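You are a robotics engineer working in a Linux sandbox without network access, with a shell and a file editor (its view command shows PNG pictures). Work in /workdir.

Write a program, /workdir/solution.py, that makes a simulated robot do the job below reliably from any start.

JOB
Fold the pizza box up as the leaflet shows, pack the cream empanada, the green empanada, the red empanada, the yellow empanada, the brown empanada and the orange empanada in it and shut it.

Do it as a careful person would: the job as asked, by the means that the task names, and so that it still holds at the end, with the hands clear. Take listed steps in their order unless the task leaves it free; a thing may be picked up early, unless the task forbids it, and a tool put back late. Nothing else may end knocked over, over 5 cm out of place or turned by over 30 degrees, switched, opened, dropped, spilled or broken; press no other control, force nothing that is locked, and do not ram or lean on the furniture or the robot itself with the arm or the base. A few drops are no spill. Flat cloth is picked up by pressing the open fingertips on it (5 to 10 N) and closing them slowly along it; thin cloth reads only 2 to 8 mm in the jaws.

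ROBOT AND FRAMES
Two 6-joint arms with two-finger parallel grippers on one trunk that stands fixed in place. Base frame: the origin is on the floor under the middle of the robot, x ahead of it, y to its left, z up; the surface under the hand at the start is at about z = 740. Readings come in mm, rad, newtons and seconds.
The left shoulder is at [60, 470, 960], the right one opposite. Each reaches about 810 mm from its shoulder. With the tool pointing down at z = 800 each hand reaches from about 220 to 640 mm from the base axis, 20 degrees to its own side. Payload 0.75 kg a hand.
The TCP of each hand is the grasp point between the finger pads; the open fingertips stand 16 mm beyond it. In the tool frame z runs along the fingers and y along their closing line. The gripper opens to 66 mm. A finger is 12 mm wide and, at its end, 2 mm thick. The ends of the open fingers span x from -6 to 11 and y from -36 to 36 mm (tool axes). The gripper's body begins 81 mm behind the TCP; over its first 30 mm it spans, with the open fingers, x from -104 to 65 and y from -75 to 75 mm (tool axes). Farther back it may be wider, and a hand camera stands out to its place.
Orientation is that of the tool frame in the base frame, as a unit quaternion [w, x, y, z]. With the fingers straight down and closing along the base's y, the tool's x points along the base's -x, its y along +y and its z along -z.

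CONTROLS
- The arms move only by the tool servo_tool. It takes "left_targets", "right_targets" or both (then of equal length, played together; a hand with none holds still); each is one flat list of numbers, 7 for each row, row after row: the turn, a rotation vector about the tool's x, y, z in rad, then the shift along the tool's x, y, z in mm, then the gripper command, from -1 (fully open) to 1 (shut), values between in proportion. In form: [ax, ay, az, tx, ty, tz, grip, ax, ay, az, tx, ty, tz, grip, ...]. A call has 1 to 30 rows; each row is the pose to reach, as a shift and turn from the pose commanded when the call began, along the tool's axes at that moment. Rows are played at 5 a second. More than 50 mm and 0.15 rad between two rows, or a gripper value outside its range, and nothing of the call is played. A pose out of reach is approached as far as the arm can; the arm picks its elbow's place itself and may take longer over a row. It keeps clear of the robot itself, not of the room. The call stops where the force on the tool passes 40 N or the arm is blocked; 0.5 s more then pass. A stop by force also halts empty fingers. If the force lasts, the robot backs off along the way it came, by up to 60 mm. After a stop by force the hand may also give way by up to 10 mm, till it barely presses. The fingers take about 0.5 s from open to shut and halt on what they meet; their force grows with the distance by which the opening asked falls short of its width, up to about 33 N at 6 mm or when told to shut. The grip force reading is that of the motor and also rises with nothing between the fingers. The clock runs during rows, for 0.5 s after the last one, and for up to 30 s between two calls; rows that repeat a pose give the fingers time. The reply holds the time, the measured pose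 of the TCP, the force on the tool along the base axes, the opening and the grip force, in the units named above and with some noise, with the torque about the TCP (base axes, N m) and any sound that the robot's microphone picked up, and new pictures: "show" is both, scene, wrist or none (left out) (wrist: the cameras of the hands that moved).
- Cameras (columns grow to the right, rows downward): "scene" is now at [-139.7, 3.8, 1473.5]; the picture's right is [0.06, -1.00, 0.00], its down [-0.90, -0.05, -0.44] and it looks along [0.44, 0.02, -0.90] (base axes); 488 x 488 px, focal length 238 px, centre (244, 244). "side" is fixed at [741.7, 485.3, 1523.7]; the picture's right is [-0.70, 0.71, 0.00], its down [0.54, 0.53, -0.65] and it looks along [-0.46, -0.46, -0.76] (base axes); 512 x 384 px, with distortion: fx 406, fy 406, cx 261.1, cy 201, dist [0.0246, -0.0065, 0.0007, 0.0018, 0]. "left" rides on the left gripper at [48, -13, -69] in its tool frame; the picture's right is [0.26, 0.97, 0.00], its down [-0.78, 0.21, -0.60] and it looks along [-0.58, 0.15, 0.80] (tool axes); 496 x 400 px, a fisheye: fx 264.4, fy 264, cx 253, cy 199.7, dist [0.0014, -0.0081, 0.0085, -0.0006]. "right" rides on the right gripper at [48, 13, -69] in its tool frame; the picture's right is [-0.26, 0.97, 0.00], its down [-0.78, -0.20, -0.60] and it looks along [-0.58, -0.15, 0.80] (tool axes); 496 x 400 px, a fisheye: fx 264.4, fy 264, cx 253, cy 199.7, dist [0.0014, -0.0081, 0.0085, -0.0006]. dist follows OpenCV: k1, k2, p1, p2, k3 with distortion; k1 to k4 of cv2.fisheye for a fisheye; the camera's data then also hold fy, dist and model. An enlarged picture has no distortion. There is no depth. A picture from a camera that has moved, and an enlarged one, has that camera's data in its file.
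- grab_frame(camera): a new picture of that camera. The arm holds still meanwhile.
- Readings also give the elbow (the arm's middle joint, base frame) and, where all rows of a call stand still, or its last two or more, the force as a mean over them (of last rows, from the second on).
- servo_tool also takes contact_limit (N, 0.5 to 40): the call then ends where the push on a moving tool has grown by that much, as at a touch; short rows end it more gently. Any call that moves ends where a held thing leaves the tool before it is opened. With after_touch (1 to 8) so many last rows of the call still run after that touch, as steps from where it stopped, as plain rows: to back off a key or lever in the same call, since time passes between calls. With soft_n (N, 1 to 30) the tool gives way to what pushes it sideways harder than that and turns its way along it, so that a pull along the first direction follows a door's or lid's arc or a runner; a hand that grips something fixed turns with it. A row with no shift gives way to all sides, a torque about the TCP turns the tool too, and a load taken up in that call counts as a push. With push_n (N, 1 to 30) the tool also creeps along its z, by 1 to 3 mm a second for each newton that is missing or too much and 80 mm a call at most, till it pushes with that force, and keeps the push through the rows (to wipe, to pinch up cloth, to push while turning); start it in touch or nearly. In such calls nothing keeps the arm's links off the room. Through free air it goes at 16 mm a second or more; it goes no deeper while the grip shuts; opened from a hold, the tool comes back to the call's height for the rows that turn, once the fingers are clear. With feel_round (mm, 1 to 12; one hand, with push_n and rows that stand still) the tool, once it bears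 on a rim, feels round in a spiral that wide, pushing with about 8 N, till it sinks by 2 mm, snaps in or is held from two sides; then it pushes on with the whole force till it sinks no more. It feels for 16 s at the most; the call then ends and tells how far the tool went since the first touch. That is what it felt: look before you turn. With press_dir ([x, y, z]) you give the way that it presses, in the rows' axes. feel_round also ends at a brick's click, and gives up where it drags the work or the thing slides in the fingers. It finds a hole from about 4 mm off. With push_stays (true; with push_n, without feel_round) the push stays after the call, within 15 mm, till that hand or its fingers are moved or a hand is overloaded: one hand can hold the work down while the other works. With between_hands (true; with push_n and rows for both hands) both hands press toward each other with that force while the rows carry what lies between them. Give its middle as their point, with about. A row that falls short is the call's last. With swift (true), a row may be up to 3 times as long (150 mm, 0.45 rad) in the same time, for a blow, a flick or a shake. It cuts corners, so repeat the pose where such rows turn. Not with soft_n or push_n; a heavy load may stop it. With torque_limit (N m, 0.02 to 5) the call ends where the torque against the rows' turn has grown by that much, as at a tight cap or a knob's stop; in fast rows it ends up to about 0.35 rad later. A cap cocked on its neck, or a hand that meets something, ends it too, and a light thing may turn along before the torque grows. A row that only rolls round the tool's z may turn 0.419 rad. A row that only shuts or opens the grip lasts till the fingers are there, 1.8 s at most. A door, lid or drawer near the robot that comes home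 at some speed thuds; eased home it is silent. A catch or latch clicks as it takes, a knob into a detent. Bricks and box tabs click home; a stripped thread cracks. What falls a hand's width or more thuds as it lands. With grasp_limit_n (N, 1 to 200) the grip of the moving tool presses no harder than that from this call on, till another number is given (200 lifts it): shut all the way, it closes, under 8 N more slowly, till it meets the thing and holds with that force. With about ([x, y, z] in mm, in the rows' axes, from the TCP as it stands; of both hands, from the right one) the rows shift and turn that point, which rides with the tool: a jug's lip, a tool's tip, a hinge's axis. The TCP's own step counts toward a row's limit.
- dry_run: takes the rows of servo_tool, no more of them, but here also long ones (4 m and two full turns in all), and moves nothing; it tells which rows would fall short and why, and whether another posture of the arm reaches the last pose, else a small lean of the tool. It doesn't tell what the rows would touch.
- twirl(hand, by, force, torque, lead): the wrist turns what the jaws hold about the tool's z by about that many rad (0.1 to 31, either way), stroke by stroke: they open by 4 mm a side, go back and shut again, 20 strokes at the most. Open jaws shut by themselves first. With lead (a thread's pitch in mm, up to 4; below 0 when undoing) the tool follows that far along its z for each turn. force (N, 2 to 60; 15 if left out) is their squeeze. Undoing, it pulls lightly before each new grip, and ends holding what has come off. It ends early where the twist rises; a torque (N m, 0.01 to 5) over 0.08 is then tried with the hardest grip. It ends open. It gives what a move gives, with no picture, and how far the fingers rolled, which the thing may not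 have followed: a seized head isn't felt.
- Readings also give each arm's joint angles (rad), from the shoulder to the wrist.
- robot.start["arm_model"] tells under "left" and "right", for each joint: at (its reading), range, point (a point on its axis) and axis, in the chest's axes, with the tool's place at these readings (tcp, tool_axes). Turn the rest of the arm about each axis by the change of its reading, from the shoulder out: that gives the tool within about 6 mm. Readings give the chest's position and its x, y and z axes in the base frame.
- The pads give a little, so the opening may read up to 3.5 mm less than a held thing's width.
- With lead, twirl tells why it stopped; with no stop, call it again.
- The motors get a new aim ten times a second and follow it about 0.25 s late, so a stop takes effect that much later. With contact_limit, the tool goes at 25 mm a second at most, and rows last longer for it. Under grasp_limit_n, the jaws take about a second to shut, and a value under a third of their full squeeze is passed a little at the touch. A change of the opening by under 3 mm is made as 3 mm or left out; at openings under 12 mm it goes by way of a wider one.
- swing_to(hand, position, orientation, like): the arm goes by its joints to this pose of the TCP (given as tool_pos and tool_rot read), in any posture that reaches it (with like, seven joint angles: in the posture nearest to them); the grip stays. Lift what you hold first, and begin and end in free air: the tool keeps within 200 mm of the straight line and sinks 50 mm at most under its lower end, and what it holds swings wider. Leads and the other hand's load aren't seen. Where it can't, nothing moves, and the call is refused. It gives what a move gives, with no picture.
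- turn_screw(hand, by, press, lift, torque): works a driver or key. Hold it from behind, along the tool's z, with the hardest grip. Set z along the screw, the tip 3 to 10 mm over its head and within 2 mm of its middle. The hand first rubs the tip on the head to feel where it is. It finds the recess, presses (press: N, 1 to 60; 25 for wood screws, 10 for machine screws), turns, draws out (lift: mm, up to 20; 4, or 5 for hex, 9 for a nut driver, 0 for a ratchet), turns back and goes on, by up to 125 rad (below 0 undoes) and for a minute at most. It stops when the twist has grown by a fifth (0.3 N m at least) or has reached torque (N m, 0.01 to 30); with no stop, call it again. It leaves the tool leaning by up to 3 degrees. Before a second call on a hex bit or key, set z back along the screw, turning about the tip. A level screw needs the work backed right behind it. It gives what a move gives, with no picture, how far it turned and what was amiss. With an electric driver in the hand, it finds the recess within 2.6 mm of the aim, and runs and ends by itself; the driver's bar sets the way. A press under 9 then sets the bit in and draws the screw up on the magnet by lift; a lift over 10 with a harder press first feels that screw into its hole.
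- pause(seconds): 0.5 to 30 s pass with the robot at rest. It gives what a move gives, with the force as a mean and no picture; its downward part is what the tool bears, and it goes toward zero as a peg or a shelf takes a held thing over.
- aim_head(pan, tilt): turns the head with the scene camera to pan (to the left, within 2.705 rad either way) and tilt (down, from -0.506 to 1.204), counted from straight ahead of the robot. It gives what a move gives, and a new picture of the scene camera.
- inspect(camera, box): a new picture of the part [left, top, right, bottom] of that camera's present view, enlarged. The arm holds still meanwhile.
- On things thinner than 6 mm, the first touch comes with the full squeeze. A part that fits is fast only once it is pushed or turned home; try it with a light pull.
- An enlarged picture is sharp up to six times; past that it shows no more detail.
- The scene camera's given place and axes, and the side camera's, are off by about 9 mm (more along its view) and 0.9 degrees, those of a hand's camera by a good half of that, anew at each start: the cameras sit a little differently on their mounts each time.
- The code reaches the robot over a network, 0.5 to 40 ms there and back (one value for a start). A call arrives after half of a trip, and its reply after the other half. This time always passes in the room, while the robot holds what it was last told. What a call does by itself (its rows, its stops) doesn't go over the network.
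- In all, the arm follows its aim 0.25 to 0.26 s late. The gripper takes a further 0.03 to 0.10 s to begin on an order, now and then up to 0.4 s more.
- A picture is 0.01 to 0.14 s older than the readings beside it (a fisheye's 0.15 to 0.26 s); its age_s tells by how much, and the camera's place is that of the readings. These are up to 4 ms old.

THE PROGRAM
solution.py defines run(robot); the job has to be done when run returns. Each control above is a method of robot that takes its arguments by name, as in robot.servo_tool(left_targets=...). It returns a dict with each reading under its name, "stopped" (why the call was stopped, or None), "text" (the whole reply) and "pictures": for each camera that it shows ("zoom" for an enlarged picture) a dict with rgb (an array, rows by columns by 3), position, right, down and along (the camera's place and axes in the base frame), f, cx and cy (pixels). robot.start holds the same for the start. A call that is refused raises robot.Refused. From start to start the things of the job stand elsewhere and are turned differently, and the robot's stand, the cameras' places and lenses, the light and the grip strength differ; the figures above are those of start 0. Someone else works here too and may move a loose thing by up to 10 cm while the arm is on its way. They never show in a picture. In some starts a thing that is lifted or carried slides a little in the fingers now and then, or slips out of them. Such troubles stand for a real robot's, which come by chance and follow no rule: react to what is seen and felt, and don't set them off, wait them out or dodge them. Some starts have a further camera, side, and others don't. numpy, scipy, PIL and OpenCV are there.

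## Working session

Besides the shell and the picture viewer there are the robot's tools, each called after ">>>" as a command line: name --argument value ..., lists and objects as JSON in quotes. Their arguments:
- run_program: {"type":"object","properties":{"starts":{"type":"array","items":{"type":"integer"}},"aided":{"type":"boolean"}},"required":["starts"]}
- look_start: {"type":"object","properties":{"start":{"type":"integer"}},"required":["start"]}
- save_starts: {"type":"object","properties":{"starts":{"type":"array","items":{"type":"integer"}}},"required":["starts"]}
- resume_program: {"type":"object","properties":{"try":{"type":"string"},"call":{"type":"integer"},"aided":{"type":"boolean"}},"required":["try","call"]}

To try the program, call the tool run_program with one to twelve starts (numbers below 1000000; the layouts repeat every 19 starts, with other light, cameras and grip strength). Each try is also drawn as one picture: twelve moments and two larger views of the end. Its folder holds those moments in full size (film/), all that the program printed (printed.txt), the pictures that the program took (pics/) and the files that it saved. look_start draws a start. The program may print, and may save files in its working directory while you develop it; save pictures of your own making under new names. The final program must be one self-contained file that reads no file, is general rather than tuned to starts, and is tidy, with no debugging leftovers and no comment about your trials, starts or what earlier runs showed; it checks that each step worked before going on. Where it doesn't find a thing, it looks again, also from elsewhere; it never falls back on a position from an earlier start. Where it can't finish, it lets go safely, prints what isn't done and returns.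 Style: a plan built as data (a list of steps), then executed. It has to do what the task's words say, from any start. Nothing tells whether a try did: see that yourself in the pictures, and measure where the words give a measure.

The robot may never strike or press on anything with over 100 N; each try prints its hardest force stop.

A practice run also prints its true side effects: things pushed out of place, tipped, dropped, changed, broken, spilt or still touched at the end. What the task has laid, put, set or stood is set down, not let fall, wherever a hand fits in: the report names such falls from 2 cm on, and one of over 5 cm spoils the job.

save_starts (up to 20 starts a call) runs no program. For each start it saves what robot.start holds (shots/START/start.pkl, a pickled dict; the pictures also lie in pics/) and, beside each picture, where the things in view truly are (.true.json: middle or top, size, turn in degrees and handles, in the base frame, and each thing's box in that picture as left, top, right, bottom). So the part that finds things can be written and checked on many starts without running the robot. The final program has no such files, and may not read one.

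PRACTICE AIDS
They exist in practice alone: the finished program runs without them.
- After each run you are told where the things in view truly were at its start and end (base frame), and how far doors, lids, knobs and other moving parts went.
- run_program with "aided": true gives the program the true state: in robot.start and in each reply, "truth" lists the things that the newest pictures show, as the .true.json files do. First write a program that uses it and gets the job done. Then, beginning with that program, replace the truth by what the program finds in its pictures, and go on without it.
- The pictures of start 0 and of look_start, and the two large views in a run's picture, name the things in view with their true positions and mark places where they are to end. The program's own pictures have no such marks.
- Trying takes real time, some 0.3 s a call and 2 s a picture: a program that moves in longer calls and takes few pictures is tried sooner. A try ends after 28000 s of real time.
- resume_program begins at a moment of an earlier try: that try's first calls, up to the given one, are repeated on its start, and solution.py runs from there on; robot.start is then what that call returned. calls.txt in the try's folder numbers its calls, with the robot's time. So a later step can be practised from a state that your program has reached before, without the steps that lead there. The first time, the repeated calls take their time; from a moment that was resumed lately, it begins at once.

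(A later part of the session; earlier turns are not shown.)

>>> resume_program --try "090_start4" --call 1213 --aided true

```text
start 4: the program crashed; ended at 1650 s after 91 calls; force stops 1, the hardest at 43 N; side effects: none; picture: runs/091_start4/film.png
truly, at the start (base frame, mm): pizza box middle [359.0, -200.0, 741.0], turned 179.0 degrees; empanada middle [427.0, 194.0, 754.0], turned -91.0 degrees; pizza box inside top [359.0, -201.0, 743.0], turned 179.0 degrees; empanada middle [436.0, 292.0, 754.0], turned -101.0 degrees; empanada middle [505.0, 187.0, 754.0], turned -98.0 degrees; empanada middle [514.0, 285.0, 754.0], turned -88.0 degrees; empanada middle [582.0, 179.0, 754.0], turned -90.0 degrees; empanada middle [592.0, 278.0, 754.0], turned -99.0 degrees; baking sheet middle [508.0, 236.0, 744.0], turned -95.0 degrees; pizza box front wall middle [360.0, -69.0, 741.0], turned to -0.0 degrees (shut 90.0, open 0.0); pizza box wall top middle [360.0, -42.0, 741.0], turned to 0.0 degrees (shut 90.0, open 0.0); pizza box inner wall middle [360.0, -15.0, 741.0], turned to 0.0 degrees (shut 90.0, open 0.0); pizza box right front ear middle [234.0, -66.0, 741.0], turned to -0.0 degrees (shut 90.0, open 0.0); pizza box left front ear middle [485.0, -69.0, 741.0], turned to -0.0 degrees (shut 90.0, open 0.0); pizza box right side middle [233.0, -199.0, 741.0], turned to 0.0 degrees (shut 90.0, open 0.0); pizza box left side middle [484.0, -201.0, 741.0], turned to 0.0 degrees (shut 90.0, open 0.0)
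truly, at the end (base frame, mm): pizza box middle [353.0, -208.0, 741.0], turned -175.0 degrees; empanada middle [427.0, 194.0, 754.0], turned -91.0 degrees; pizza box inside top [353.0, -209.0, 743.0], turned -175.0 degrees; empanada middle [436.0, 292.0, 754.0], turned -101.0 degrees; empanada middle [505.0, 187.0, 754.0], turned -98.0 degrees; empanada middle [582.0, 179.0, 754.0], turned -90.0 degrees; empanada middle [592.0, 278.0, 754.0], turned -99.0 degrees; pizza box lid flap middle [386.0, -560.0, 775.0], turned to 95.5 degrees (shut 90.0, open 0.0); pizza box lid middle [377.0, -462.0, 751.0], turned to -2.4 degrees (shut 90.0, open 0.0); pizza box right lid wing middle [282.0, -474.0, 770.0], turned to 94.8 degrees (shut 90.0, open 0.0); pizza box left lid wing middle [471.0, -456.0, 770.0], turned to 96.7 degrees (shut 90.0, open 0.0); pizza box back wall middle [365.0, -338.0, 744.0], turned to 5.1 degrees (shut 90.0, open 0.0); pizza box right back ear middle [285.0, -325.0, 768.0], turned to 75.1 degrees (shut 90.0, open 0.0); pizza box left back ear middle [441.0, -309.0, 768.0], turned to 76.3 degrees (shut 90.0, open 0.0); pizza box wall top middle [340.0, -72.0, 783.0], turned to 39.7 degrees (shut 90.0, open 0.0); pizza box inner wall middle [342.0, -95.0, 793.0], turned to 72.7 degrees (shut 90.0, open 0.0)
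truly, parts that move: pizza box front wall turns from 90 (shut) to 0 (open) degrees: -0 at the start, -0 to 90.7 on the way, 52.1 at the end; pizza box wall top turns from 90 (shut) to 0 (open) degrees: 0 at the start, 0 to 81.1 on the way, 39.7 at the end; pizza box inner wall turns from 90 (shut) to 0 (open) degrees: 0 at the start, 0 to 107.2 on the way, 72.7 at the end; pizza box right front ear turns from 90 (shut) to 0 (open) degrees: -0 at the start, -0 to 93.3 on the way, 82.2 at the end; pizza box left front ear turns from 90 (shut) to 0 (open) degrees: -0 at the start, -0 to 83.3 on the way, 82.2 at the end; pizza box right side turns from 90 (shut) to 0 (open) degrees: 0 at the start, 0 to 89.5 on the way, 83.3 at the end; pizza box left side turns from 90 (shut) to 0 (open) degrees: 0 at the start, 0 to 90 on the way, 83.3 at the end; pizza box left back ear turns from 90 (shut) to 0 (open) degrees: 68.1 at the start, 68 to 138.1 on the way, 76.3 at the end
Traceback (most recent call last):
  File "solution.py", line 982, in run
    box.slide_to(380,-210,near=15); save(rig,box,'slid')
    ~~~~~~~~~~~~^^^^^^^^^^^^^^^^^^
  File "solution.py", line 518, in slide_to
    raise Stuck('the blank could not be slid into reach')
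<run_path>.Stuck: the blank could not be slid into reach
```

```bash
cd /workdir; ls; ls src dev; wc -l src/*.py; cat src/a_arm.py
```

```text
__pycache__
dev
pics
runs
shots
solution.py
src
start0
tmp
dev:
core.py
e1.py
e10.py
e11.py
e12.py
e13.py
e2.py
e3.py
e4.py
e5.py
e6.py
e7.py
e8.py
e9.py
fit.py
fitlib.py
fits.py
hooks.py
kin.py
lib0.py
m.py
mk.sh
off.py
p1.py
p2.py
p3.py
p4.py
p5.py
p6.py
p7.py
prim.py
see.py
t1.py
t10.py
t11.py
t2.py
t3.py
t4.py
t5.py
t6.py
t7.py
t8.py
t9.py

src:
a_arm.py
b_see.py
c_box.py
d_lock.py
  233 src/a_arm.py
  200 src/b_see.py
  312 src/c_box.py
  162 src/d_lock.py
  907 total
import re

import cv2
import numpy as np
from scipy.ndimage import gaussian_filter1d, map_coordinates
from scipy.spatial.transform import Rotation

# ---------------------------------------------------------------- geometry (mm, degrees)

X, Y, Z = np.eye(3)
DOWN = np.diag([-1., 1., -1.])
TIP = np.array([5.4, 0, 16])
OPEN = 66
TABLE = 740
CARD = 3


class Stuck(Exception):
    """A step that could not be done."""


def vec(*v): return np.array(v, float)
def norm(v, axis=-1): return np.linalg.norm(v, axis=axis)
def unit(v): return np.asarray(v, float) / norm(v)
def sind(d): return np.sin(np.radians(d))
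def cosd(d): return np.cos(np.radians(d))
def bearing(v): return np.degrees(np.arctan2(v[1], v[0]))
def wrap(d): return (d + 180) % 360 - 180
def expr(v): return Rotation.from_rotvec(np.asarray(v, float)).as_matrix()
def logr(R): return Rotation.from_matrix(R).as_rotvec()
def turn(axis, d): return expr(unit(axis) * np.radians(d))
def rx(d): return turn(X, d)
def ry(d): return turn(Y, d)
def rz(d): return turn(Z, d)
def floats(v): return [float(x) for x in v]


class Pose:
    """Place and turn of the TCP, the opening, the opening to ask for, and the wrench the hand is to exert."""

    def __init__(self, p, R, w, load=np.zeros(6), jaw=None):
        self.p, self.R, self.w, self.load = np.array(p, float), R, w, load
        self.jaw = w if jaw is None else jaw

    def tip(self, finger=0):
        return self.p + self.R @ (TIP + Y * finger * self.w / 2)

    def moved(self, shift):
        return Pose(self.p + shift, self.R, self.w, self.load, self.jaw)

    def blend(self, other, t):
        def mix(a, b): return a + (b - a) * t
        return Pose(mix(self.p, other.p), self.R @ expr(logr(self.R.T @ other.R) * t), mix(self.w, other.w),
                    mix(self.load, other.load), mix(self.jaw, other.jaw))


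class Site:
    """A level frame in which a hand's poses are given; tilt makes up for the error in that hand's reading."""

    def __init__(self, origin=np.zeros(3), axes=np.eye(3), tilt=np.eye(3)):
        self.origin, self.axes, self.tilt = origin, axes, tilt

    def sub(self, at, way=0):
        return Site(self.world(at), self.axes @ rz(way), self.tilt)

    def world(self, at):
        return self.origin + self.axes @ np.asarray(at, float)

    def local(self, point):
        return (point - self.origin) @ self.axes

    def pose(self, at, R, w, finger=0, force=(0, 0, 0), moment=(0, 0, 0), jaw=None):
        """The pose that has one fingertip (or, for finger 0, the middle between the tips) at a place."""
        R = self.tilt @ self.axes @ R
        lever, force = R @ (TIP + Y * finger * w / 2), self.axes @ force
        load = np.r_[force, np.cross(lever / 1000, force) + self.axes @ moment]
        return Pose(self.world(at) - lever, R, w, load, jaw)


ROOM = Site()

# ---------------------------------------------------------------- arms

JOINTS = [0, 1, 3, 4, 5, 6]
SPRING = vec(68, 330, 190, 70, 80, 25)              # N m per rad
STICK = vec(3.7, 11.3, 9.5, 5, 3, 8) / 1000         # rad that a joint lags by its friction
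SAG = vec(0, 36, 20, 50, 45, 0) / 1000              # rad per metre of lever under the hand's weight


class Arm:
    """One arm. Its orders lead the wanted poses by what the soft joints will give."""

    def __init__(self, rig, name):
        self.rig, self.name = rig, name
        model, chest = rig.arm_model[name], np.array(rig.last['chest position'])
        self.axes = [unit(model['axis'][j]) for j in JOINTS]
        self.points = [chest + model['point'][j] for j in JOINTS]
        self.rest, self.limits = np.array(model['at'])[JOINTS], np.array(model['range'])[JOINTS]
        self.tcp, self.frame = chest + model['tcp'], Rotation.from_matrix(np.array(model['tool_axes']).T).as_matrix()
        self.lag, self.lead, self.stick = np.zeros(6), np.zeros(6), 1
        self.mount = np.zeros(3)
        self.goal = self.now()
        self.sync()

    def read(self, key): return self.rig.last[f'{self.name}_{key}']
    def joints(self): return np.array(self.read('joint angles'))[JOINTS]
    def force(self): return np.array(self.read('wrist_force'))
    def grip(self): return self.read('finger_force')

    def now(self):
        w, x, y, z = self.read('tool_rot')
        return Pose(self.read('tool_pos'), Rotation.from_quat([x, y, z, w]).as_matrix(), self.read('width'))

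    def view(self):
        self.rig.call('pause', seconds=.6)
        picture = self.rig.call('grab_frame', camera=self.name)['pictures'][self.name]
        return View(picture, self.now().R @ self.mount)

    def sync(self):
        now = self.now()
        self.order = Pose(now.p + self.lead[:3] * 1000, expr(self.lead[3:]) @ now.R, now.w, jaw=self.goal.jaw)

    def forward(self, q):
        R, t, joints = np.eye(3), np.zeros(3), []
        for axis, point, angle in zip(self.axes, self.points, q - self.rest):
            a, p = R @ axis, R @ point + t
            Q = expr(a * angle)
            R, t = Q @ R, Q @ (t - p) + p
            joints.append((a, p))
        tcp, (axes, points) = R @ self.tcp + t, np.moveaxis(joints, 1, 0)
        return tcp, R @ self.frame, np.c_[np.cross(axes, tcp - points) / 1000, axes].T

    def solve(self, pose, q):
        for _ in range(25):
            p, R, J = self.forward(q)
            error = np.r_[(pose.p - p) / 1000, logr(pose.R @ R.T)]
            if np.abs(error).max() < 5e-5:
                break
            step = J.T @ np.linalg.solve(J @ J.T + 1e-6 * np.eye(6), error)
            q = q + step * min(1, .4 / np.abs(step).max())
        return q, J, np.abs(error).max() < 1e-3

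    def ease(self, poses):
        """How far (rad) the joints stay from their ends along these poses, and the posture for the first."""
        q = vec(np.radians(bearing(poses[0].p - self.points[0])), .3, 1.4, 0, 1.4, 0)
        q[5] = np.radians(bearing(self.forward(q)[1].T @ poses[0].R[:, 0]))
        path = []
        for pose in poses:
            q, _, reached = self.solve(pose, q)
            if not reached:
                return -9, None
            path.append(q)
        path = np.array(path)
        path[:, 5] -= 2 * np.pi * np.round((path[:, 5].max() + path[:, 5].min()) / 4 / np.pi)
        return min((path - self.limits[:, 0]).min(), (self.limits[:, 1] - path).min(), np.abs(path[:, 4]).min()), path[0]

    def swing(self, pose, posture=None):
        posture = self.ease([pose])[1] if posture is None else posture
        like = {} if posture is None else {'like': floats(np.insert(posture, 2, 0))}
        x, y, z, w = Rotation.from_matrix(pose.R).as_quat()
        self.rig.call('swing_to', hand=self.name, position=floats(pose.p), orientation=floats((w, x, y, z)), **like)
        self.order = self.goal = Pose(pose.p, pose.R, self.goal.w, jaw=self.goal.jaw)
        self.lag, self.stick = np.zeros(6), 1

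    def follow(self, poses):
        """The Jacobian and the joints' lag at each of these poses."""
        (q, J, _), lag = self.solve(self.goal, self.joints()), self.lag
        states = [(J, lag)]
        for pose in poses:
            after, J, _ = self.solve(pose, q)
            lag, q = np.clip(lag + (after - q) / .002, -1, 1), after
            states.append((J, lag))
        return states

    def rub(self, *poses):
        """The force that the joints' friction adds to the reading: now, or after these poses."""
        J, lag = self.follow(poses)[-1]
        return -np.linalg.solve(J.T, SPRING * STICK * self.stick * lag)[:3]

    def go(self, *way, step=30., turn_step=5., rows=1, jaw_step=25., free=False, carrying=False, **options):
        """Moves through the poses; free says that the hand ends in free air. Returns why it stopped, if it did."""
        poses = []
        for a, b in zip((self.goal, *way), way):
            n = int(np.ceil(max(rows, norm(b.p - a.p) / step, np.degrees(norm(logr(a.R.T @ b.R))) / turn_step,
                                abs(b.jaw - a.jaw) / jaw_step, norm(b.load - a.load) / 10)))
            poses += [a.blend(b, (i + 1) / n) for i in range(n)]
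        orders, last = [], self.order
        for pose, (J, self.lag) in zip(poses, self.follow(poses)[1:]):
            self.lead = J @ (STICK * self.stick * self.lag + SAG * J[2] + J.T @ pose.load / SPRING)
            order = Pose(pose.p + self.lead[:3] * 1000, expr(self.lead[3:]) @ pose.R, pose.w, jaw=pose.jaw)
            n = 1 + int(max(norm(order.p - last.p) / 48, norm(logr(last.R.T @ order.R)) / .145))
            orders += [(last.blend(order, (i + 1) / n), pose) for i in range(n)]
            last = order
        while orders:
            part, base = orders[:30], self.order
            flat = [v for o, _ in part for v in (*logr(base.R.T @ o.R), *(o.p - base.p) @ base.R, np.clip(1 - o.jaw / 33, -1, 1))]
            reply = self.rig.call('servo_tool', **{self.name + '_targets': floats(flat)}, **options)
            row = re.search(r'stopped in row (\d+)', reply['text'])
            played = int(row[1]) if row else len(part)
            (self.order, self.goal), orders = part[played - 1], orders[played:]
            if 'commanded pose is now the measured' in reply['text'] or 'out of reach' in reply['text']:
                now = self.now()
                self.lead, self.goal = np.zeros(6), Pose(now.p, now.R, now.w, jaw=self.goal.jaw)
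                self.sync()
            if reply['stopped'] and (carrying or 'held thing' not in reply['text']):
                return reply['stopped']
        if free:
            self.sync()
        return None

    def touch(self, pose, depth=30):
        """Lowers the hand from this pose till it no longer follows; returns the pose at the height where it rests."""
        light = Pose(pose.p, pose.R, pose.w, jaw=pose.jaw)
        self.go(light)
        for down in range(5, depth + 6, 5):
            before = self.now().p[2]
            if self.go(light.moved(-Z * down), rows=2) or (before - self.now().p[2] < 2 and self.force()[2] > 5):
                return pose.moved(Z * (self.now().p[2] - pose.p[2]))
        raise Stuck('the fingers met nothing')


class Rig:
    def __init__(self, robot):
        self.robot, self.last, self.arm_model = robot, robot.start, robot.start['arm_model']
        self.left, self.right, self.clicks = Arm(self, 'left'), Arm(self, 'right'), 0

    def call(self, tool, **arguments):
        reply = getattr(self.robot, tool)(**arguments)
        if 'right_tool_pos' in reply:
            self.last = reply
        self.clicks += sum(line.count('click') for line in reply['text'].splitlines() if line.startswith('heard'))
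        return reply
```

```bash
cd /workdir; cat src/b_see.py
```

```text
# ---------------------------------------------------------------- the blank: origin on its floor, y toward the front wall

# name: parent, a point of the crease, the way out from the crease, outline
PANELS = {
    'floor': (None, None, None, [(-101.4, -106.6), (101.4, -106.6), (101.4, 106.6), (-101.4, 106.6)]),
    'front': ('floor', (0, 106.6), 90, [(102, 106.6), (102, 154.7), (-102, 154.7), (-102, 106.6)]),
    'top': ('front', (0, 154.7), 90, [(99, 154.7), (99, 161.4), (-99, 161.4), (-99, 154.7)]),
    'inner': ('top', (0, 161.4), 90, [(99, 161.4), (96.5, 207.3), (-96.5, 207.3), (-99, 161.4)]),
    'back': ('floor', (0, -106.6), -90, [(102, -106.6), (102, -155), (-102, -155), (-102, -106.6)]),
    'lid': ('back', (0, -155), -90, [(97, -155), (97, -358), (-97, -358), (-97, -155)]),
    'flap': ('lid', (0, -358), -90, [(92.5, -358), (81, -398), (-81, -398), (-92.5, -358)]),
}
for _side, _e in (('far', 1), ('near', -1)):
    for _name, _parent, _point, _way, _outline in (
            ('side', 'floor', (101.4, 0), 90 - 90 * _e, [(101.4, 103.1), (149, 103.1), (149, -103.1), (101.4, -103.1)]),
            ('front ear', _side + ' side', (0, 103.1), 90, [(105, 103.1), (105, 163), (138, 163), (148, 142), (148, 103.1)]),
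            ('back ear', _side + ' side', (0, -103.1), -90, [(105, -103.1), (105, -158), (138, -158), (148, -139), (148, -103.1)]),
            ('wing', 'lid', (97, 0), 90 - 90 * _e, [(97, -161), (114, -171), (137, -204), (137, -337), (97, -351)])):
        PANELS[f'{_side} {_name}'] = (_parent, (_point[0] * _e, _point[1]), _way, [(x * _e, y) for x, y in _outline])


def panel_frames(angles):
    """The turn and shift that take each panel from the flat blank to its folded place."""
    frames = {'floor': (np.eye(3), np.zeros(3))}
    for name, (parent, point, way, _) in PANELS.items():
        if parent:
            (R, t), Q, p = frames[parent], turn(rz(way) @ -Y, angles.get(name, 0)), vec(*point, -CARD / 2)
            frames[name] = (R @ Q, R @ (p - Q @ p) + t)
    return frames


def blank_pieces():
    """The creases, cut edges and slots in short pieces: panel, kind, middle, run."""
    lines = [('floor', (37.5 * e, y), (74.5 * e, y), 'edge') for e in (1, -1) for y in (97.3, 102.5)]
    for name, (parent, _, _, outline) in PANELS.items():
        if parent:
            lines.append((parent, outline[-1], outline[0], name))
            for a, b in zip(outline, outline[1:]):
                middle = (vec(*a) + b) / 2
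                if not any(p == name and abs((middle - q) @ rz(way)[:2, 0]) < .1 for p, q, way, _ in PANELS.values()):
                    lines.append((name, a, b, 'edge'))
    pieces = []
    for panel, a, b, kind in lines:
        a, b = vec(*a, -CARD / 2 * (kind == 'edge')), vec(*b, -CARD / 2 * (kind == 'edge'))
        n = int(round(norm(b - a) / 20))
        pieces += [(panel, kind, a + (b - a) * (i + .5) / n, (b - a) / n) for i in range(n)]
    return (np.array(column) for column in zip(*pieces))


OWNERS, KINDS, MIDDLES, RUNS = blank_pieces()


def folded_pieces(frames):
    R, t = (np.array([frames[name][k] for name in OWNERS]) for k in (0, 1))
    return np.einsum('nij,nj->ni', R, MIDDLES) + t, np.einsum('nij,nj->ni', R, RUNS), R[:, :, 2]


def hidden(points, eye, frames):
    """Which of the pieces lie behind another panel."""
    result = np.zeros(len(points), bool)
    for name, (R, t) in frames.items():
        a, e = ((p - t) @ R + Z * CARD / 2 for p in (points, eye))
        k = a[:, 2] / (a[:, 2] - e[2] + 1e-9)
        outline = np.array(PANELS[name][3])
        run, to = np.roll(outline, -1, 0) - outline, (a + (e - a) * k[:, None])[:, None, :2] - outline
        side = run[:, 0] * to[..., 1] - run[:, 1] * to[..., 0]
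        result |= (k * norm(e - a) > 4) & (k < 1) & ((side > 0).all(1) | (side < 0).all(1)) & (OWNERS != name)
    return result


# ---------------------------------------------------------------- pictures

class View:
    def __init__(self, picture, shift=np.zeros(3)):
        self.camera, self.rgb = picture, np.ascontiguousarray(picture['rgb'])
        self.R = Rotation.from_matrix(np.array([picture[k] for k in ('right', 'down', 'along')]).T).as_matrix()
        self.p = np.array(picture['position'], float) + shift
        self.log = np.log(self.rgb.astype(np.float32) + 8)
        light = cv2.GaussianBlur(self.rgb.max(2), (0, 0), 1)
        dark = cv2.morphologyEx((light < .5 * np.percentile(light, 65)).astype(np.uint8), cv2.MORPH_OPEN, np.ones((7, 7)))
        self.clear = 1 - cv2.dilate(dark, np.ones((9, 9))).astype(np.float32)

    def pixels(self, points):
        camera = self.camera
        x, y, z = np.moveaxis((points - self.p) @ self.R, -1, 0)
        if camera.get('model') == 'fisheye':
            r = np.hypot(x, y) + 1e-9
            t = np.arctan2(r, z)
            k = t * np.polyval([*camera['dist'][::-1], 1], t * t) / r
        else:
            k = 1 / np.maximum(z, 1)
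        return np.stack([camera['cx'] + camera['f'] * x * k, camera['cy'] + camera.get('fy', camera['f']) * y * k], -1) - .5

    def sample(self, image, points):
        """What the image shows at these points of the room."""
        at = self.pixels(points).astype(np.float32)
        values = cv2.remap(image, at.reshape(-1, at.shape[-2], 2), None, cv2.INTER_LINEAR)
        return values.reshape(at.shape[:-1] + image.shape[2:])


def mount_error(view, pose):
    """How far the hand camera sits from its given place (tool axes), from the outline of the fingertips."""
    corners = np.array([(14.8, 9.5, -4), (10.5, .3, 15.6), (.3, 0, 16), (-3.5, 0, -4)]) + Y * pose.w / 2
    edges = np.array([np.linspace(a, b, 8)[1:-1] for a, b in zip(corners, corners[1:])])
    edges = pose.p + np.concatenate([edges, edges * (1, -1, 1)]) @ pose.R.T
    at = view.pixels(edges)
    out = (at[:, -1] - at[:, 0])[:, ::-1] * (1, -1)
    within = np.repeat(view.pixels(pose.p + np.array([(6, e * (pose.w / 2 + 1), 6) for e in (1, -1)]) @ pose.R.T), 3, 0)
    out *= (np.sign(((at.mean(1) - within) * out).sum(1)) / norm(out))[:, None]
    best = np.zeros(3)
    for span, count, blur in ((20, 33, 2), (2.5, 21, .8)):
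        grey = cv2.GaussianBlur(view.rgb.mean(2).astype(np.float32), (0, 0), blur)
        shifts = best + np.stack(np.meshgrid(*[np.linspace(-span, span, count)] * 3), -1).reshape(-1, 3)
        at = view.pixels(edges - (shifts @ pose.R.T)[:, None, None])
        inside, outside = (map_coordinates(grey, np.moveaxis(at + e * blur * out[:, None], -1, 0)[::-1], order=1) for e in (-1, 1))
        scores = np.sqrt(np.maximum(outside - inside, 0) / np.percentile(grey, 65)).mean(2)
        best, worst_edge = shifts[scores.mean(1).argmax()], scores[scores.mean(1).argmax()].min()
    return best, worst_edge


def evidence(view, c, B, angles, reach):
    """For each piece in sight: how much the picture looks like it at each sideways offset.

    Offsets go in half steps; a step is a millimetre close to the camera and grows with the distance."""
    frames, eye = panel_frames(angles), (view.p - c) @ B
    middle, run, up = folded_pieces(frames)
    far, normal = norm(middle - eye), np.cross(middle - eye, run)
    facing = np.abs((up * (middle - eye)).sum(1)) / far
    seen = ~hidden(middle, eye, frames) & (view.sample(view.clear, (c + middle @ B.T)[None])[0] > .9)
    seen = np.flatnonzero(seen & (norm(normal) / far > 7) & (eye[2] / far > .35) & ((KINDS == 'edge') | (facing > .3)))
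    size = np.maximum(1, far / view.camera['f'])
    normal, offsets = normal / norm(normal)[:, None], np.arange(-reach - 8, reach + 8.1, .5)
    scores = np.zeros((len(seen), len(offsets)))
    for row, i in zip(scores, seen):
        points = middle[i] + np.linspace(-.45, .45, 10)[:, None, None] * run[i] + offsets[:, None] * size[i] * normal[i]
        profile, clear = (view.sample(image, c + points @ B.T).mean(0) for image in (view.log, view.clear))
        grey, pixel = profile.mean(1), .8 * far[i] / view.camera['f']
        fine, wide = (2 * np.hypot(width, pixel) / size[i] for width in (.7, 2.2 * facing[i]))
        step = gaussian_filter1d(profile, fine, 0, 1) * fine * 2.5
        line, valley = (np.maximum(gaussian_filter1d(grey, s, 0, 2), 0) * s * s for s in (fine, wide))
        edge = np.abs(step.mean(1)) + np.abs(step[:, 0] - step[:, 2]) + 2 * line
        response = edge if KINDS[i] == 'edge' else 3 * valley + .5 * edge * (angles.get(KINDS[i], 0) > 20)
        response = gaussian_filter1d(response, 1.2) * cv2.erode((clear > .95).astype(np.uint8), np.ones((5, 1)))[:, 0]
        row[:] = response ** 2 / (cv2.dilate(response, np.ones((17, 1)))[:, 0] ** 2 + .05 ** 2)
    return seen, middle[seen], (normal / size[:, None])[seen], scores[:, 16:-16]


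def fit_blank(view, c, B, angles, pivot, spread, loose, reaches):
    """Moves and folds the model till it matches the picture.

    spread is the doubt in the pose (three shifts, three turns about the pivot), loose that in single creases."""
    angles, sigma = dict(angles), np.r_[spread[:3], np.radians(spread[3:]), list(loose.values())]
    total, cover, chance = np.zeros(len(sigma)), np.diag(sigma ** 2), np.random.default_rng(0)
    for reach in reaches:
        seen, middle, normal, scores = evidence(view, c, B, angles, reach)
        if len(seen) < 8:
            return None
        bent = [folded_pieces(panel_frames({**angles, name: angles.get(name, 0) + 1}))[0][seen] for name in loose]
        J = np.column_stack([normal @ B.T, np.cross(c + middle @ B.T - pivot, normal @ B.T),
                             *[((b - middle) * normal).sum(1) for b in bent]])
        tries = chance.multivariate_normal(np.zeros(len(sigma)), cover, 400 if reach == reaches[0] else 40)
        tries[0], rows = 0, np.arange(len(seen))
        for blur in np.geomspace(min(reach / 5, 5), .6, 6):
            mass, slope = (gaussian_filter1d(scores, 2 * blur, 1, order, mode='constant') for order in (0, 1))
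            for _ in range(4):
                at = np.round((tries @ J.T + reach) * 2).astype(int)
                inside, at = (at >= 0) & (at <= 4 * reach), np.clip(at, 0, 4 * reach)
                match = mass[rows, at] * inside
                weight = match / (match + .15) / (blur ** 2 + 1)
                target = at / 2 - reach + slope[rows, at] * 2 * blur ** 2 / (match + 1e-3)
                H = (weight[:, None] * J.T) @ J + np.diag(sigma ** -2.)
                tries = np.linalg.solve(H, ((weight * target) @ J - total / sigma ** 2)[..., None])[..., 0]
        best = (((match - scores.mean(1)) * inside).sum(1) - .25 * (((tries + total) / sigma) ** 2).sum(1)).argmax()
        change, cover = tries[best], np.linalg.inv(H[best])
        total, Q = total + change, expr(change[3:6])
        c, B = pivot + Q @ (c - pivot) + change[:3], Q @ B
        for name, more in zip(loose, change[6:]):
            angles[name] = angles.get(name, 0) + more
    return {'c': c, 'B': B, 'angles': angles, 'doubt': np.sqrt(np.diag(cover)), 'seen': seen, 'match': match[best]}


def crease_angle(view, c, B, angles, name, low, high):
    """The angle between low and high at which a panel's cut edges match the picture best, and how well."""
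    own = np.flatnonzero((KINDS == 'edge') & np.array([name in lineage(owner) for owner in OWNERS]))
    candidates, merit = np.arange(low, high + 1, 1.), []
    for centre in candidates[::5] + 2:
        seen, middle, normal, scores = evidence(view, c, B, {**angles, name: centre}, 6)
        rows = np.flatnonzero(np.isin(seen, own))
        for angle in centre + np.arange(-2, 3):
            shift = ((folded_pieces(panel_frames({**angles, name: angle}))[0][seen] - middle) * normal).sum(1)
            at = np.clip(np.round(shift * 2).astype(int) + 12, 0, 24)
            merit.append(gaussian_filter1d(scores, 1.5, 1)[rows, at[rows]].sum() / (len(rows) + 2))
    merit = gaussian_filter1d(np.array(merit)[:len(candidates)], 1)
    return candidates[merit.argmax()], merit.max()


def lineage(name):
    return [name] + lineage(PANELS[name][0]) if name else []
```

```bash
cd /workdir; cat src/c_box.py
```

```text
# ---------------------------------------------------------------- the box as it is known

class Box:
    """Where the blank lies and how its creases stand."""

    def __init__(self, rig, site):
        self.rig, self.site, self.angles = rig, site, {}
        self.tilts, self.twists = {}, {}

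    def site_for(self, arm):
        return Site(self.site.origin, self.site.axes, self.tilts.get(arm.name, np.eye(3)))

    def look(self, arm, spread, loose=None, reaches=(24, 7, 3)):
        """Fits the blank to a new picture of this hand's camera; tells whether it matched."""
        view, site, tip = arm.view(), self.site_for(arm), arm.now().tip()
        fit = fit_blank(view, tip + site.tilt @ (site.origin - tip), site.tilt @ site.axes, self.angles, tip,
                        vec(*spread), loose or {}, reaches)
        if fit is None or fit['match'].mean() < .33:
            return False
        twist = self.twists.setdefault(arm.name, bearing(site.axes.T @ fit['B'][:, 0]))
        axes = rz(bearing(fit['B'][:, 0]) - twist)
        self.tilts[arm.name], self.angles = fit['B'] @ axes.T, fit['angles']
        self.site = Site(tip - axes @ ((tip - fit['c']) @ fit['B']), axes, self.tilts[arm.name])
        return True

    def sight(self, arm, at, R, loose=None, swing=None):
        """Finds the blank from high above a place on it, with the tool turned as it will work there."""
        for back, high in ((50, 170), (100, 210), (0, 130)):
            pose = self.site_for(arm).pose(vec(*at, high) + R[:, 0] * (1, 1, 0) * back, R, OPEN)
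            if swing is not None:
                arm.swing(pose, swing)
                swing = None
            arm.go(pose, free=True)
            if self.look(arm, (10, 10, 5, 2.5, 2.5, 3), loose):
                return
        raise Stuck('the box is not to be seen where it was')

    def drag(self, arm, at, to):
        """Presses on the card at one of its points and slides that point to a place on the table."""
        R = rz(bearing(self.site.world(vec(*at, 0)) - arm.points[0]) - bearing(self.site.axes[:, 0])) @ DOWN
        self.sight(arm, at, R, swing=arm.ease([self.site.pose(vec(*at, 150), R, OPEN)])[1])
        site, start = self.site, vec(*at, 0)
        end = site.local(to) * (1, 1, 0)
        pull = unit(end - start) * 5 - Z * 12
        arm.go(site.pose(start + Z * 10, R, 20), free=True)
        arm.go(site.pose(start, R, 20), *(site.pose(p, R, 20, force=pull) for p in (start, end)),
               site.pose(end, R, 20, force=-2 * Z), site.pose(end + Z * 70, R, 20), step=12, free=True)
        lever, shift = start - vec(0, -90, 0), end - start
        axes = site.axes @ rz(np.degrees(np.cross(lever, shift)[2] / (lever @ lever + 250 ** 2)))
        self.site = Site(site.world(end) - axes @ start, axes, site.tilt)
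        self.sight(arm, at, R)

    def hold(self, at, force=20, lean=35):
        """Presses the blank down with the left hand, which leans to its own side."""
        arm, site = self.rig.left, self.site_for(self.rig.left)
        def pose(z, press=0): return site.pose((*at, z), rx(-lean) @ rz(-90) @ DOWN, 20, force=(0, 0, -press))
        arm.swing(pose(130))
        arm.go(pose(20), free=True, grasp_limit_n=200)
        arm.go(arm.touch(pose(8, force)))

    def release(self):
        arm = self.rig.left
        here = arm.goal
        arm.go(*(Pose(here.p + shift, here.R, here.w) for shift in (Z * 5, vec(0, 30, 110), vec(-30, 150, 200))), free=True)

    def slide_to(self, x, y, yaw=0, near=12):
        """Drags the blank by its two ends in turn till it lies at this place."""
        arm, goal = self.rig.right, Site(vec(x, y, TABLE + CARD), rz(yaw))
        for _ in range(10):
            turned = wrap(bearing(self.site.axes[:, 0]) - yaw)
            if norm((self.site.origin - goal.origin)[:2]) < near and abs(turned) < 3.5:
                return
            choices = []
            for at in [vec(u, v, 0) for u in (-45, 0, 45) for v in (65, 0, -70, -200, -250, -300)]:
                ends = [site.world(at) for site in (self.site, goal)]
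                if all(p[0] > 270 and norm((p - arm.points[0])[:2]) < 570 for p in ends):
                    lever, shift = self.site.axes @ (at - vec(0, -90, 0)), (ends[1] - ends[0]) * (1, 1, 0)
                    left = turned + np.degrees(np.cross(lever, shift)[2] / (lever @ lever + 250 ** 2))
                    off = norm((ends[1] - rz(yaw + left) @ at - goal.origin)[:2])
                    choices.append((abs(left) + off / 60 + abs(at[0]) / 200, tuple(at[:2]), ends[1]))
            if not choices:
                break
            self.drag(arm, *min(choices, key=lambda choice: choice[0])[1:])
        raise Stuck('the blank could not be slid into reach')


# ---------------------------------------------------------------- raising a flap that lies on the table

# name: place on the crease, way out, width
FLAPS = {'far side': ((101.4, 0), 0, 47.6), 'near side': ((-101.4, 0), 180, 47.6), 'far wing': ((97, -270), 0, 40),
         'near wing': ((-97, -270), 180, 40), 'flap': ((0, -358), -90, 40), 'top': ((0, 154.7), 90, 52.6),
         'front': ((0, 106.6), 90, 54.8)}


class Flap:
    """Folds with one hand: one fingertip holds the card down inside the crease, the other works on the flap's edge."""

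    def __init__(self, box, name):
        self.box, self.arm, self.name = box, box.rig.right, name
        self.place, self.way, self.width = FLAPS[name]
        self.last, self.edge = {'top': 'inner', 'front': 'top'}.get(name, name), self.place + self.width * rz(self.way)[:2, 0]
        self.tall, self.level = 35 * (name == 'front'), -2.6
        self.site, self.drift, choices = box.site_for(self.arm).sub((*self.place, 0), self.way), None, []
        for self.inner in (1, -1):
            for self.cant in (9, -9, 20, -20):
                ease, posture = self.arm.ease([self.pose(0, lean, 46) for lean in range(-3, 47, 7)])
                choices.append((min(ease, .35) + .01 * ease - .003 * abs(self.cant), self.inner, self.cant, posture))
        ease, self.inner, self.cant, self.posture = max(choices, key=lambda choice: choice[0])
        if ease < -.1:
            raise Stuck(f'the {name} is out of reach')

    def attitude(self, lean):
        """The tool is canted and skewed a little so that the lowest corner of the outer finger leads."""
        return ry(-lean) @ rz(-9 * np.sign(self.cant)) @ rx(self.cant) @ rz(90 * self.inner) @ DOWN

    def pose(self, inside, lean, w, press=0, pull=0, moment=0, jaw=None, z=0):
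        return self.site.pose((-inside, 0, z + 5 * abs(sind(self.cant))), self.attitude(lean), w, self.inner,
                              (-pull, 0, -press), (0, -moment, 0), jaw)

    def sight(self, doubt):
        loose = {name: doubt for name in ((self.name, 'inner') if self.name == 'top' else (self.name,))}
        self.box.sight(self.arm, self.place, rz(self.way) @ self.attitude(0), loose, self.posture)
        self.site, self.posture = self.box.site.sub((*self.place, 0), self.way), None
        R, t = panel_frames(self.box.angles)[self.last]
        out, _, rise = (R @ vec(*self.edge, -CARD / 2) + t - vec(*self.place, -CARD / 2)) @ rz(self.way)
        self.width = np.hypot(out, rise)
        return bearing((out, rise))

    def hover(self, inside, z):
        self.arm.go(self.pose(inside, 0, OPEN, z=z), free=True, grasp_limit_n=200)
        self.box.look(self.arm, (4, 4, 4, 1, 1, .7), reaches=(12, 5, 3))
        self.site = self.box.site.sub((*self.place, 0), self.way)

    def settle(self, pose):
        """Takes the place where the inner fingertip has come to rest as the place that this pose meant."""
        shift = self.arm.now().tip(self.inner) - pose.tip(self.inner)
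        self.site.origin, self.arm.goal = self.site.origin + shift, pose.moved(shift)

    def land(self, inside, lean):
        self.arm.go(self.pose(inside, lean, OPEN, z=7), free=True)
        self.arm.stick = .5
        for z in range(0, -18, -3):
            self.arm.go(self.pose(inside, lean, OPEN, 13, z=z), step=5)
            if self.arm.force()[2] > 8:
                break
        self.settle(self.pose(inside, lean, OPEN, 13))

    def lean(self):
        across = (self.arm.now().R[:, 1] * -self.inner) @ self.site.tilt @ self.site.axes
        return bearing(across[::2]) - bearing((self.attitude(0)[:, 1] * -self.inner)[::2])

    def rehearse(self, inside):
        """Rolls the hand on its pressed inner fingertip till the outer one bears on the table.

        That tells how the reading drifts per degree of roll, and the lean at which both fingertips touch."""
        arm, leans, places = self.arm, [], []
        self.land(inside, 24)
        for lean in (21, 14, 7, 3, -1, -4, -7, -10):
            arm.go(self.pose(inside, lean, OPEN, 22), turn_step=3.5, rows=2)
            if lean > 0:
                leans, places = leans + [self.lean()], places + [arm.now().tip(self.inner)]
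                self.settle(arm.goal)
                continue
            self.drift, upright = np.polyfit(leans, places, 1)
            lifted = (arm.now().tip(self.inner) - upright - self.drift * self.lean())[2]
            if lifted > 1.2:
                self.level = self.lean() + np.degrees(lifted / OPEN)
                print('    level %.1f' % self.level, self.drift)
                break

    def stroke(self, angle):
        """Pinches the flap's edge and rolls the hand inward, so that the edge is carried up on the pad."""
        arm, n = self.arm, self.width
        rise = n * sind(angle)
        inside = np.sqrt(59 ** 2 - rise ** 2) - n * cosd(angle)
        def span(roll): return inside * cosd(roll) + np.sqrt(max(n * n - (rise + inside * sind(roll)) ** 2, 1)) - 2 * sind(roll)
        self.hover(inside, 25 + rise + self.tall)
        if self.drift is None:
            self.rehearse(inside)
            self.site.origin = self.site.origin + self.drift * (self.level - 3)
        else:
            self.land(inside, 0)
        level = self.level
        arm.go(self.pose(inside, level, OPEN, 14), self.pose(inside, level + .3, span(0) + 4, 24, 3), rows=2)
        level += np.clip(self.level + .2 - self.lean(), -1, 1)
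        arm.go(self.pose(inside, level + .3, span(0) - 1, 24, 4, jaw=span(0) - 3), rows=3)
        arm.goal = self.pose(inside, level + .3, arm.now().w, 24, 4, jaw=span(0) - 3)
        base = self.site.origin + (arm.now().tip(self.inner) - arm.goal.tip(self.inner)) * (1, 1, 0)
        first = slack = asked = arm.now().w - span(0)
        press, pull, done = 24, 4, .3
        self.log = 'd%.0f l%.1f w%.1f g%.0f' % (inside, self.lean() - self.level, first, arm.grip())

        def rolled(roll):
            self.site.origin = base + self.drift * roll
            return self.pose(inside, level + roll, span(roll) + slack, press, pull, min(.6, roll / 20), span(roll) + asked - squeeze)
        stages = (((3, 7), (6.5, 7), (9, 11), (13, 11), (18, 11), (24, 9), (30, 7), (36, 6), (42, 5)) if angle < 8 else
                  ((4, 6), (10, 7), (17, 7), (24, 6), (30, 5), (36, 5), (42, 5)))
        for roll, squeeze in stages:
            force = (arm.force() - arm.rub() + arm.rub(rolled(done), rolled(roll))) @ self.site.axes
            press += np.clip(30 - force[2], -8, 8 if done < 5 else 3)
            pull += np.clip(10 - force[0], -5, 4 if done < 5 else 2)
            stopped = arm.go(*map(rolled, np.linspace(done + .3, roll, 5 if roll == 9 else 3)), jaw_step=70)
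            slack = arm.now().w - span(roll)
            self.log += ' |%.0f w%.0f g%.0f F%.0f,%.0f' % (roll, slack - first, arm.grip(), *(arm.force() @ self.site.axes)[::2])
            if stopped or slack < first - 14 or (arm.grip() < 3 and roll < 20):
                break
            if arm.grip() < (18 if squeeze > 9 else 6 if roll < 20 else 0):
                asked = min(asked, slack)
            done = roll
        self.let_go(inside, level + roll)
        return max(angle, .6 * (angle + done) - 8)

    def flatten(self, angle, end):
        """Closes the jaws over a flap that stands high enough to slide up the pad, and leans in to press it flat."""
        arm, n = self.arm, self.width
        inside = 60 - n * cosd(angle) - angle / 15
        flat = end > 170 and inside > n + 4.5
        inside, end = min(n + 7 if flat else 38, inside), min(end, 155 if flat else 165)
        self.hover(inside, 12 + n * sind(angle) + self.tall)
        self.land(inside, 0)
        base, way, drift = self.site.origin, [], np.zeros(3) if self.drift is None else self.drift
        for fold in np.linspace(angle, end, 21):
            lean = np.clip(fold - 45, 0, 42) if self.tall else np.clip((fold - 65) * .8, 0, 40)
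            self.site.origin = base + drift * lean
            on_edge = n * sind(fold - lean) > inside * sind(lean) and fold - lean < 90
            w = inside * cosd(lean) + n * cosd(fold - lean) if on_edge else 0
            w = min(max(w, inside * sind(fold) / sind(fold - lean) * (fold - lean > 45)), OPEN)
            way.append(self.pose(inside, lean, w - 3 * (fold < 80), 22, 8))
        self.log = 'flatten d%.0f' % inside
        for part in (way[:7], way[7:14], way[14:]):
            stopped = arm.go(*part)
            self.log += ' |w%.0f/%.0f g%.0f F%.0f,%.0f' % (arm.now().w, arm.goal.w, arm.grip(), *(arm.force() @ self.site.axes)[::2])
            if stopped:
                break
        if flat and not stopped:
            for lean in (25, 15, 5):
                self.site.origin = base + drift * lean
                arm.go(self.pose(inside, lean, 21, 24, 3), show='wrist')
                self.log += ' |%s F%.0f,%.0f' % (self.box.rig.true(self.name), *(arm.force() @ self.site.axes)[::2])
        self.let_go(inside, lean)
        return max(angle, min(.53 * end, 45 + inside))

    def let_go(self, inside, lean):
        arm = self.arm
        self.settle(self.pose(inside, lean, arm.now().w, 11, jaw=arm.goal.jaw))
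        arm.stick, top = 1, self.width + 15 + self.tall
        lean = max(lean, 25) if arm.now().w < 30 else lean
        arm.go(self.pose(inside, lean, min(OPEN, arm.now().w + 15), 11), self.pose(inside, lean * .4, OPEN, 8),
               self.pose(inside, 0, OPEN, z=3), self.pose(inside, 0, OPEN, z=top), jaw_step=7, turn_step=7, free=True)

    def fold(self, wanted, end, rounds=14):
        """Works the crease till the flap stays at the wanted angle or more."""
        angle = self.sight(1)
        for _ in range(rounds):
            if angle > wanted:
                return
            expected = self.stroke(max(angle, 0)) if angle < 24 else self.flatten(angle, end)
            for name in ('top', 'inner') if self.name == 'top' else (self.name,):
                self.box.angles[name] = expected / (2 if self.name == 'top' else 1)
            angle = self.sight(9)
            print('   ', self.name, self.log, '=> %.0f' % angle, self.box.rig.n, [self.box.rig.true(k) for k in ('front', 'top', 'inner')] if self.name in ('top', 'front') else '')
        raise Stuck(f'the {self.name} does not stay up')


# ---------------------------------------------------------------- turning an ear in

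class Ear:
    """One fingertip holds the floor down beside the side wall; the other sweeps the ear round its upright crease."""

    SWEEP = ((30, 66), (50, 66), (70, 66), (85, 60), (100, 50), (110, 39), (120, 28), (126, 18), (130, 9))

    def __init__(self, box, name):
        self.box, self.arm, self.name, self.side = box, box.rig.right, name, name.split()[0] + ' side'
        self.mirror = vec(1 if 'far' in name else -1, 1 if 'front' in name else -1, 1)
        self.anchor, self.site, choices = vec(85, 65, 0) * self.mirror, box.site_for(self.arm), []
        for self.inner in (1, -1):
            ease, posture = self.arm.ease([self.pose(*to) for to in self.SWEEP])
            facing = self.attitude(30)[:, 0] @ (self.mirror * Y)
            choices.append((min(ease, .3) + .1 * facing, self.inner, posture))
        self.ease, self.inner, self.posture = max(choices, key=lambda choice: choice[0])

    def attitude(self, way, lean=7):
        return rz(bearing(rz(way)[:, 0] * self.mirror)) @ ry(-lean) @ rz(90 * self.inner) @ DOWN

    def pose(self, way, w, press=0, z=0):
        return self.site.pose(self.anchor + Z * z, self.attitude(way), w, self.inner, (0, 0, -press))

    def sight(self, doubt):
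        self.box.sight(self.arm, self.anchor[:2], self.attitude(60, 0), {self.name: doubt, self.side: 4}, self.posture)
        self.site, self.posture = self.box.site, None
        return self.box.angles[self.name]

    def fold(self, wanted):
        arm, angle = self.arm, self.sight(2)
        for _ in range(3):
            if angle > wanted:
                return
            way = self.SWEEP[0 if angle < 15 else 1 if angle < 35 else 2:]
            arm.go(self.pose(*way[0], z=70), self.pose(*way[0], z=7), free=True, grasp_limit_n=200)
            arm.go(self.pose(*way[0], 10), self.pose(*way[0], 22), step=5)
            shift = arm.now().tip(self.inner) - arm.goal.tip(self.inner)
            self.site, arm.goal = Site(self.site.origin + shift, self.site.axes, self.site.tilt), arm.goal.moved(shift)
            log = 'land %s' % (shift @ self.site.axes)
            for part in (way[1:-6], way[-6:-4], way[-4:-2], way[-2:]):
                arm.go(*[self.pose(*to, 22) for to in part], jaw_step=4, turn_step=4, show='wrist')
                log += ' |%s,%s w%.0f g%.0f F%s' % (self.box.rig.true(self.name), self.box.rig.true(self.side), arm.now().w, arm.grip(), np.round(arm.force() @ self.site.axes))
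            arm.go(self.pose(115, 35, 14), self.pose(85, OPEN, 14), self.pose(85, OPEN, z=4), self.pose(85, OPEN, z=80), jaw_step=8, free=True)
            self.box.angles[self.name] = 75
            angle = self.sight(10)
            print('   ', self.name, log, '=> seen %.0f true %s' % (angle, self.box.rig.true(self.name)))
        raise Stuck(f'the {self.name} does not stay in')
```

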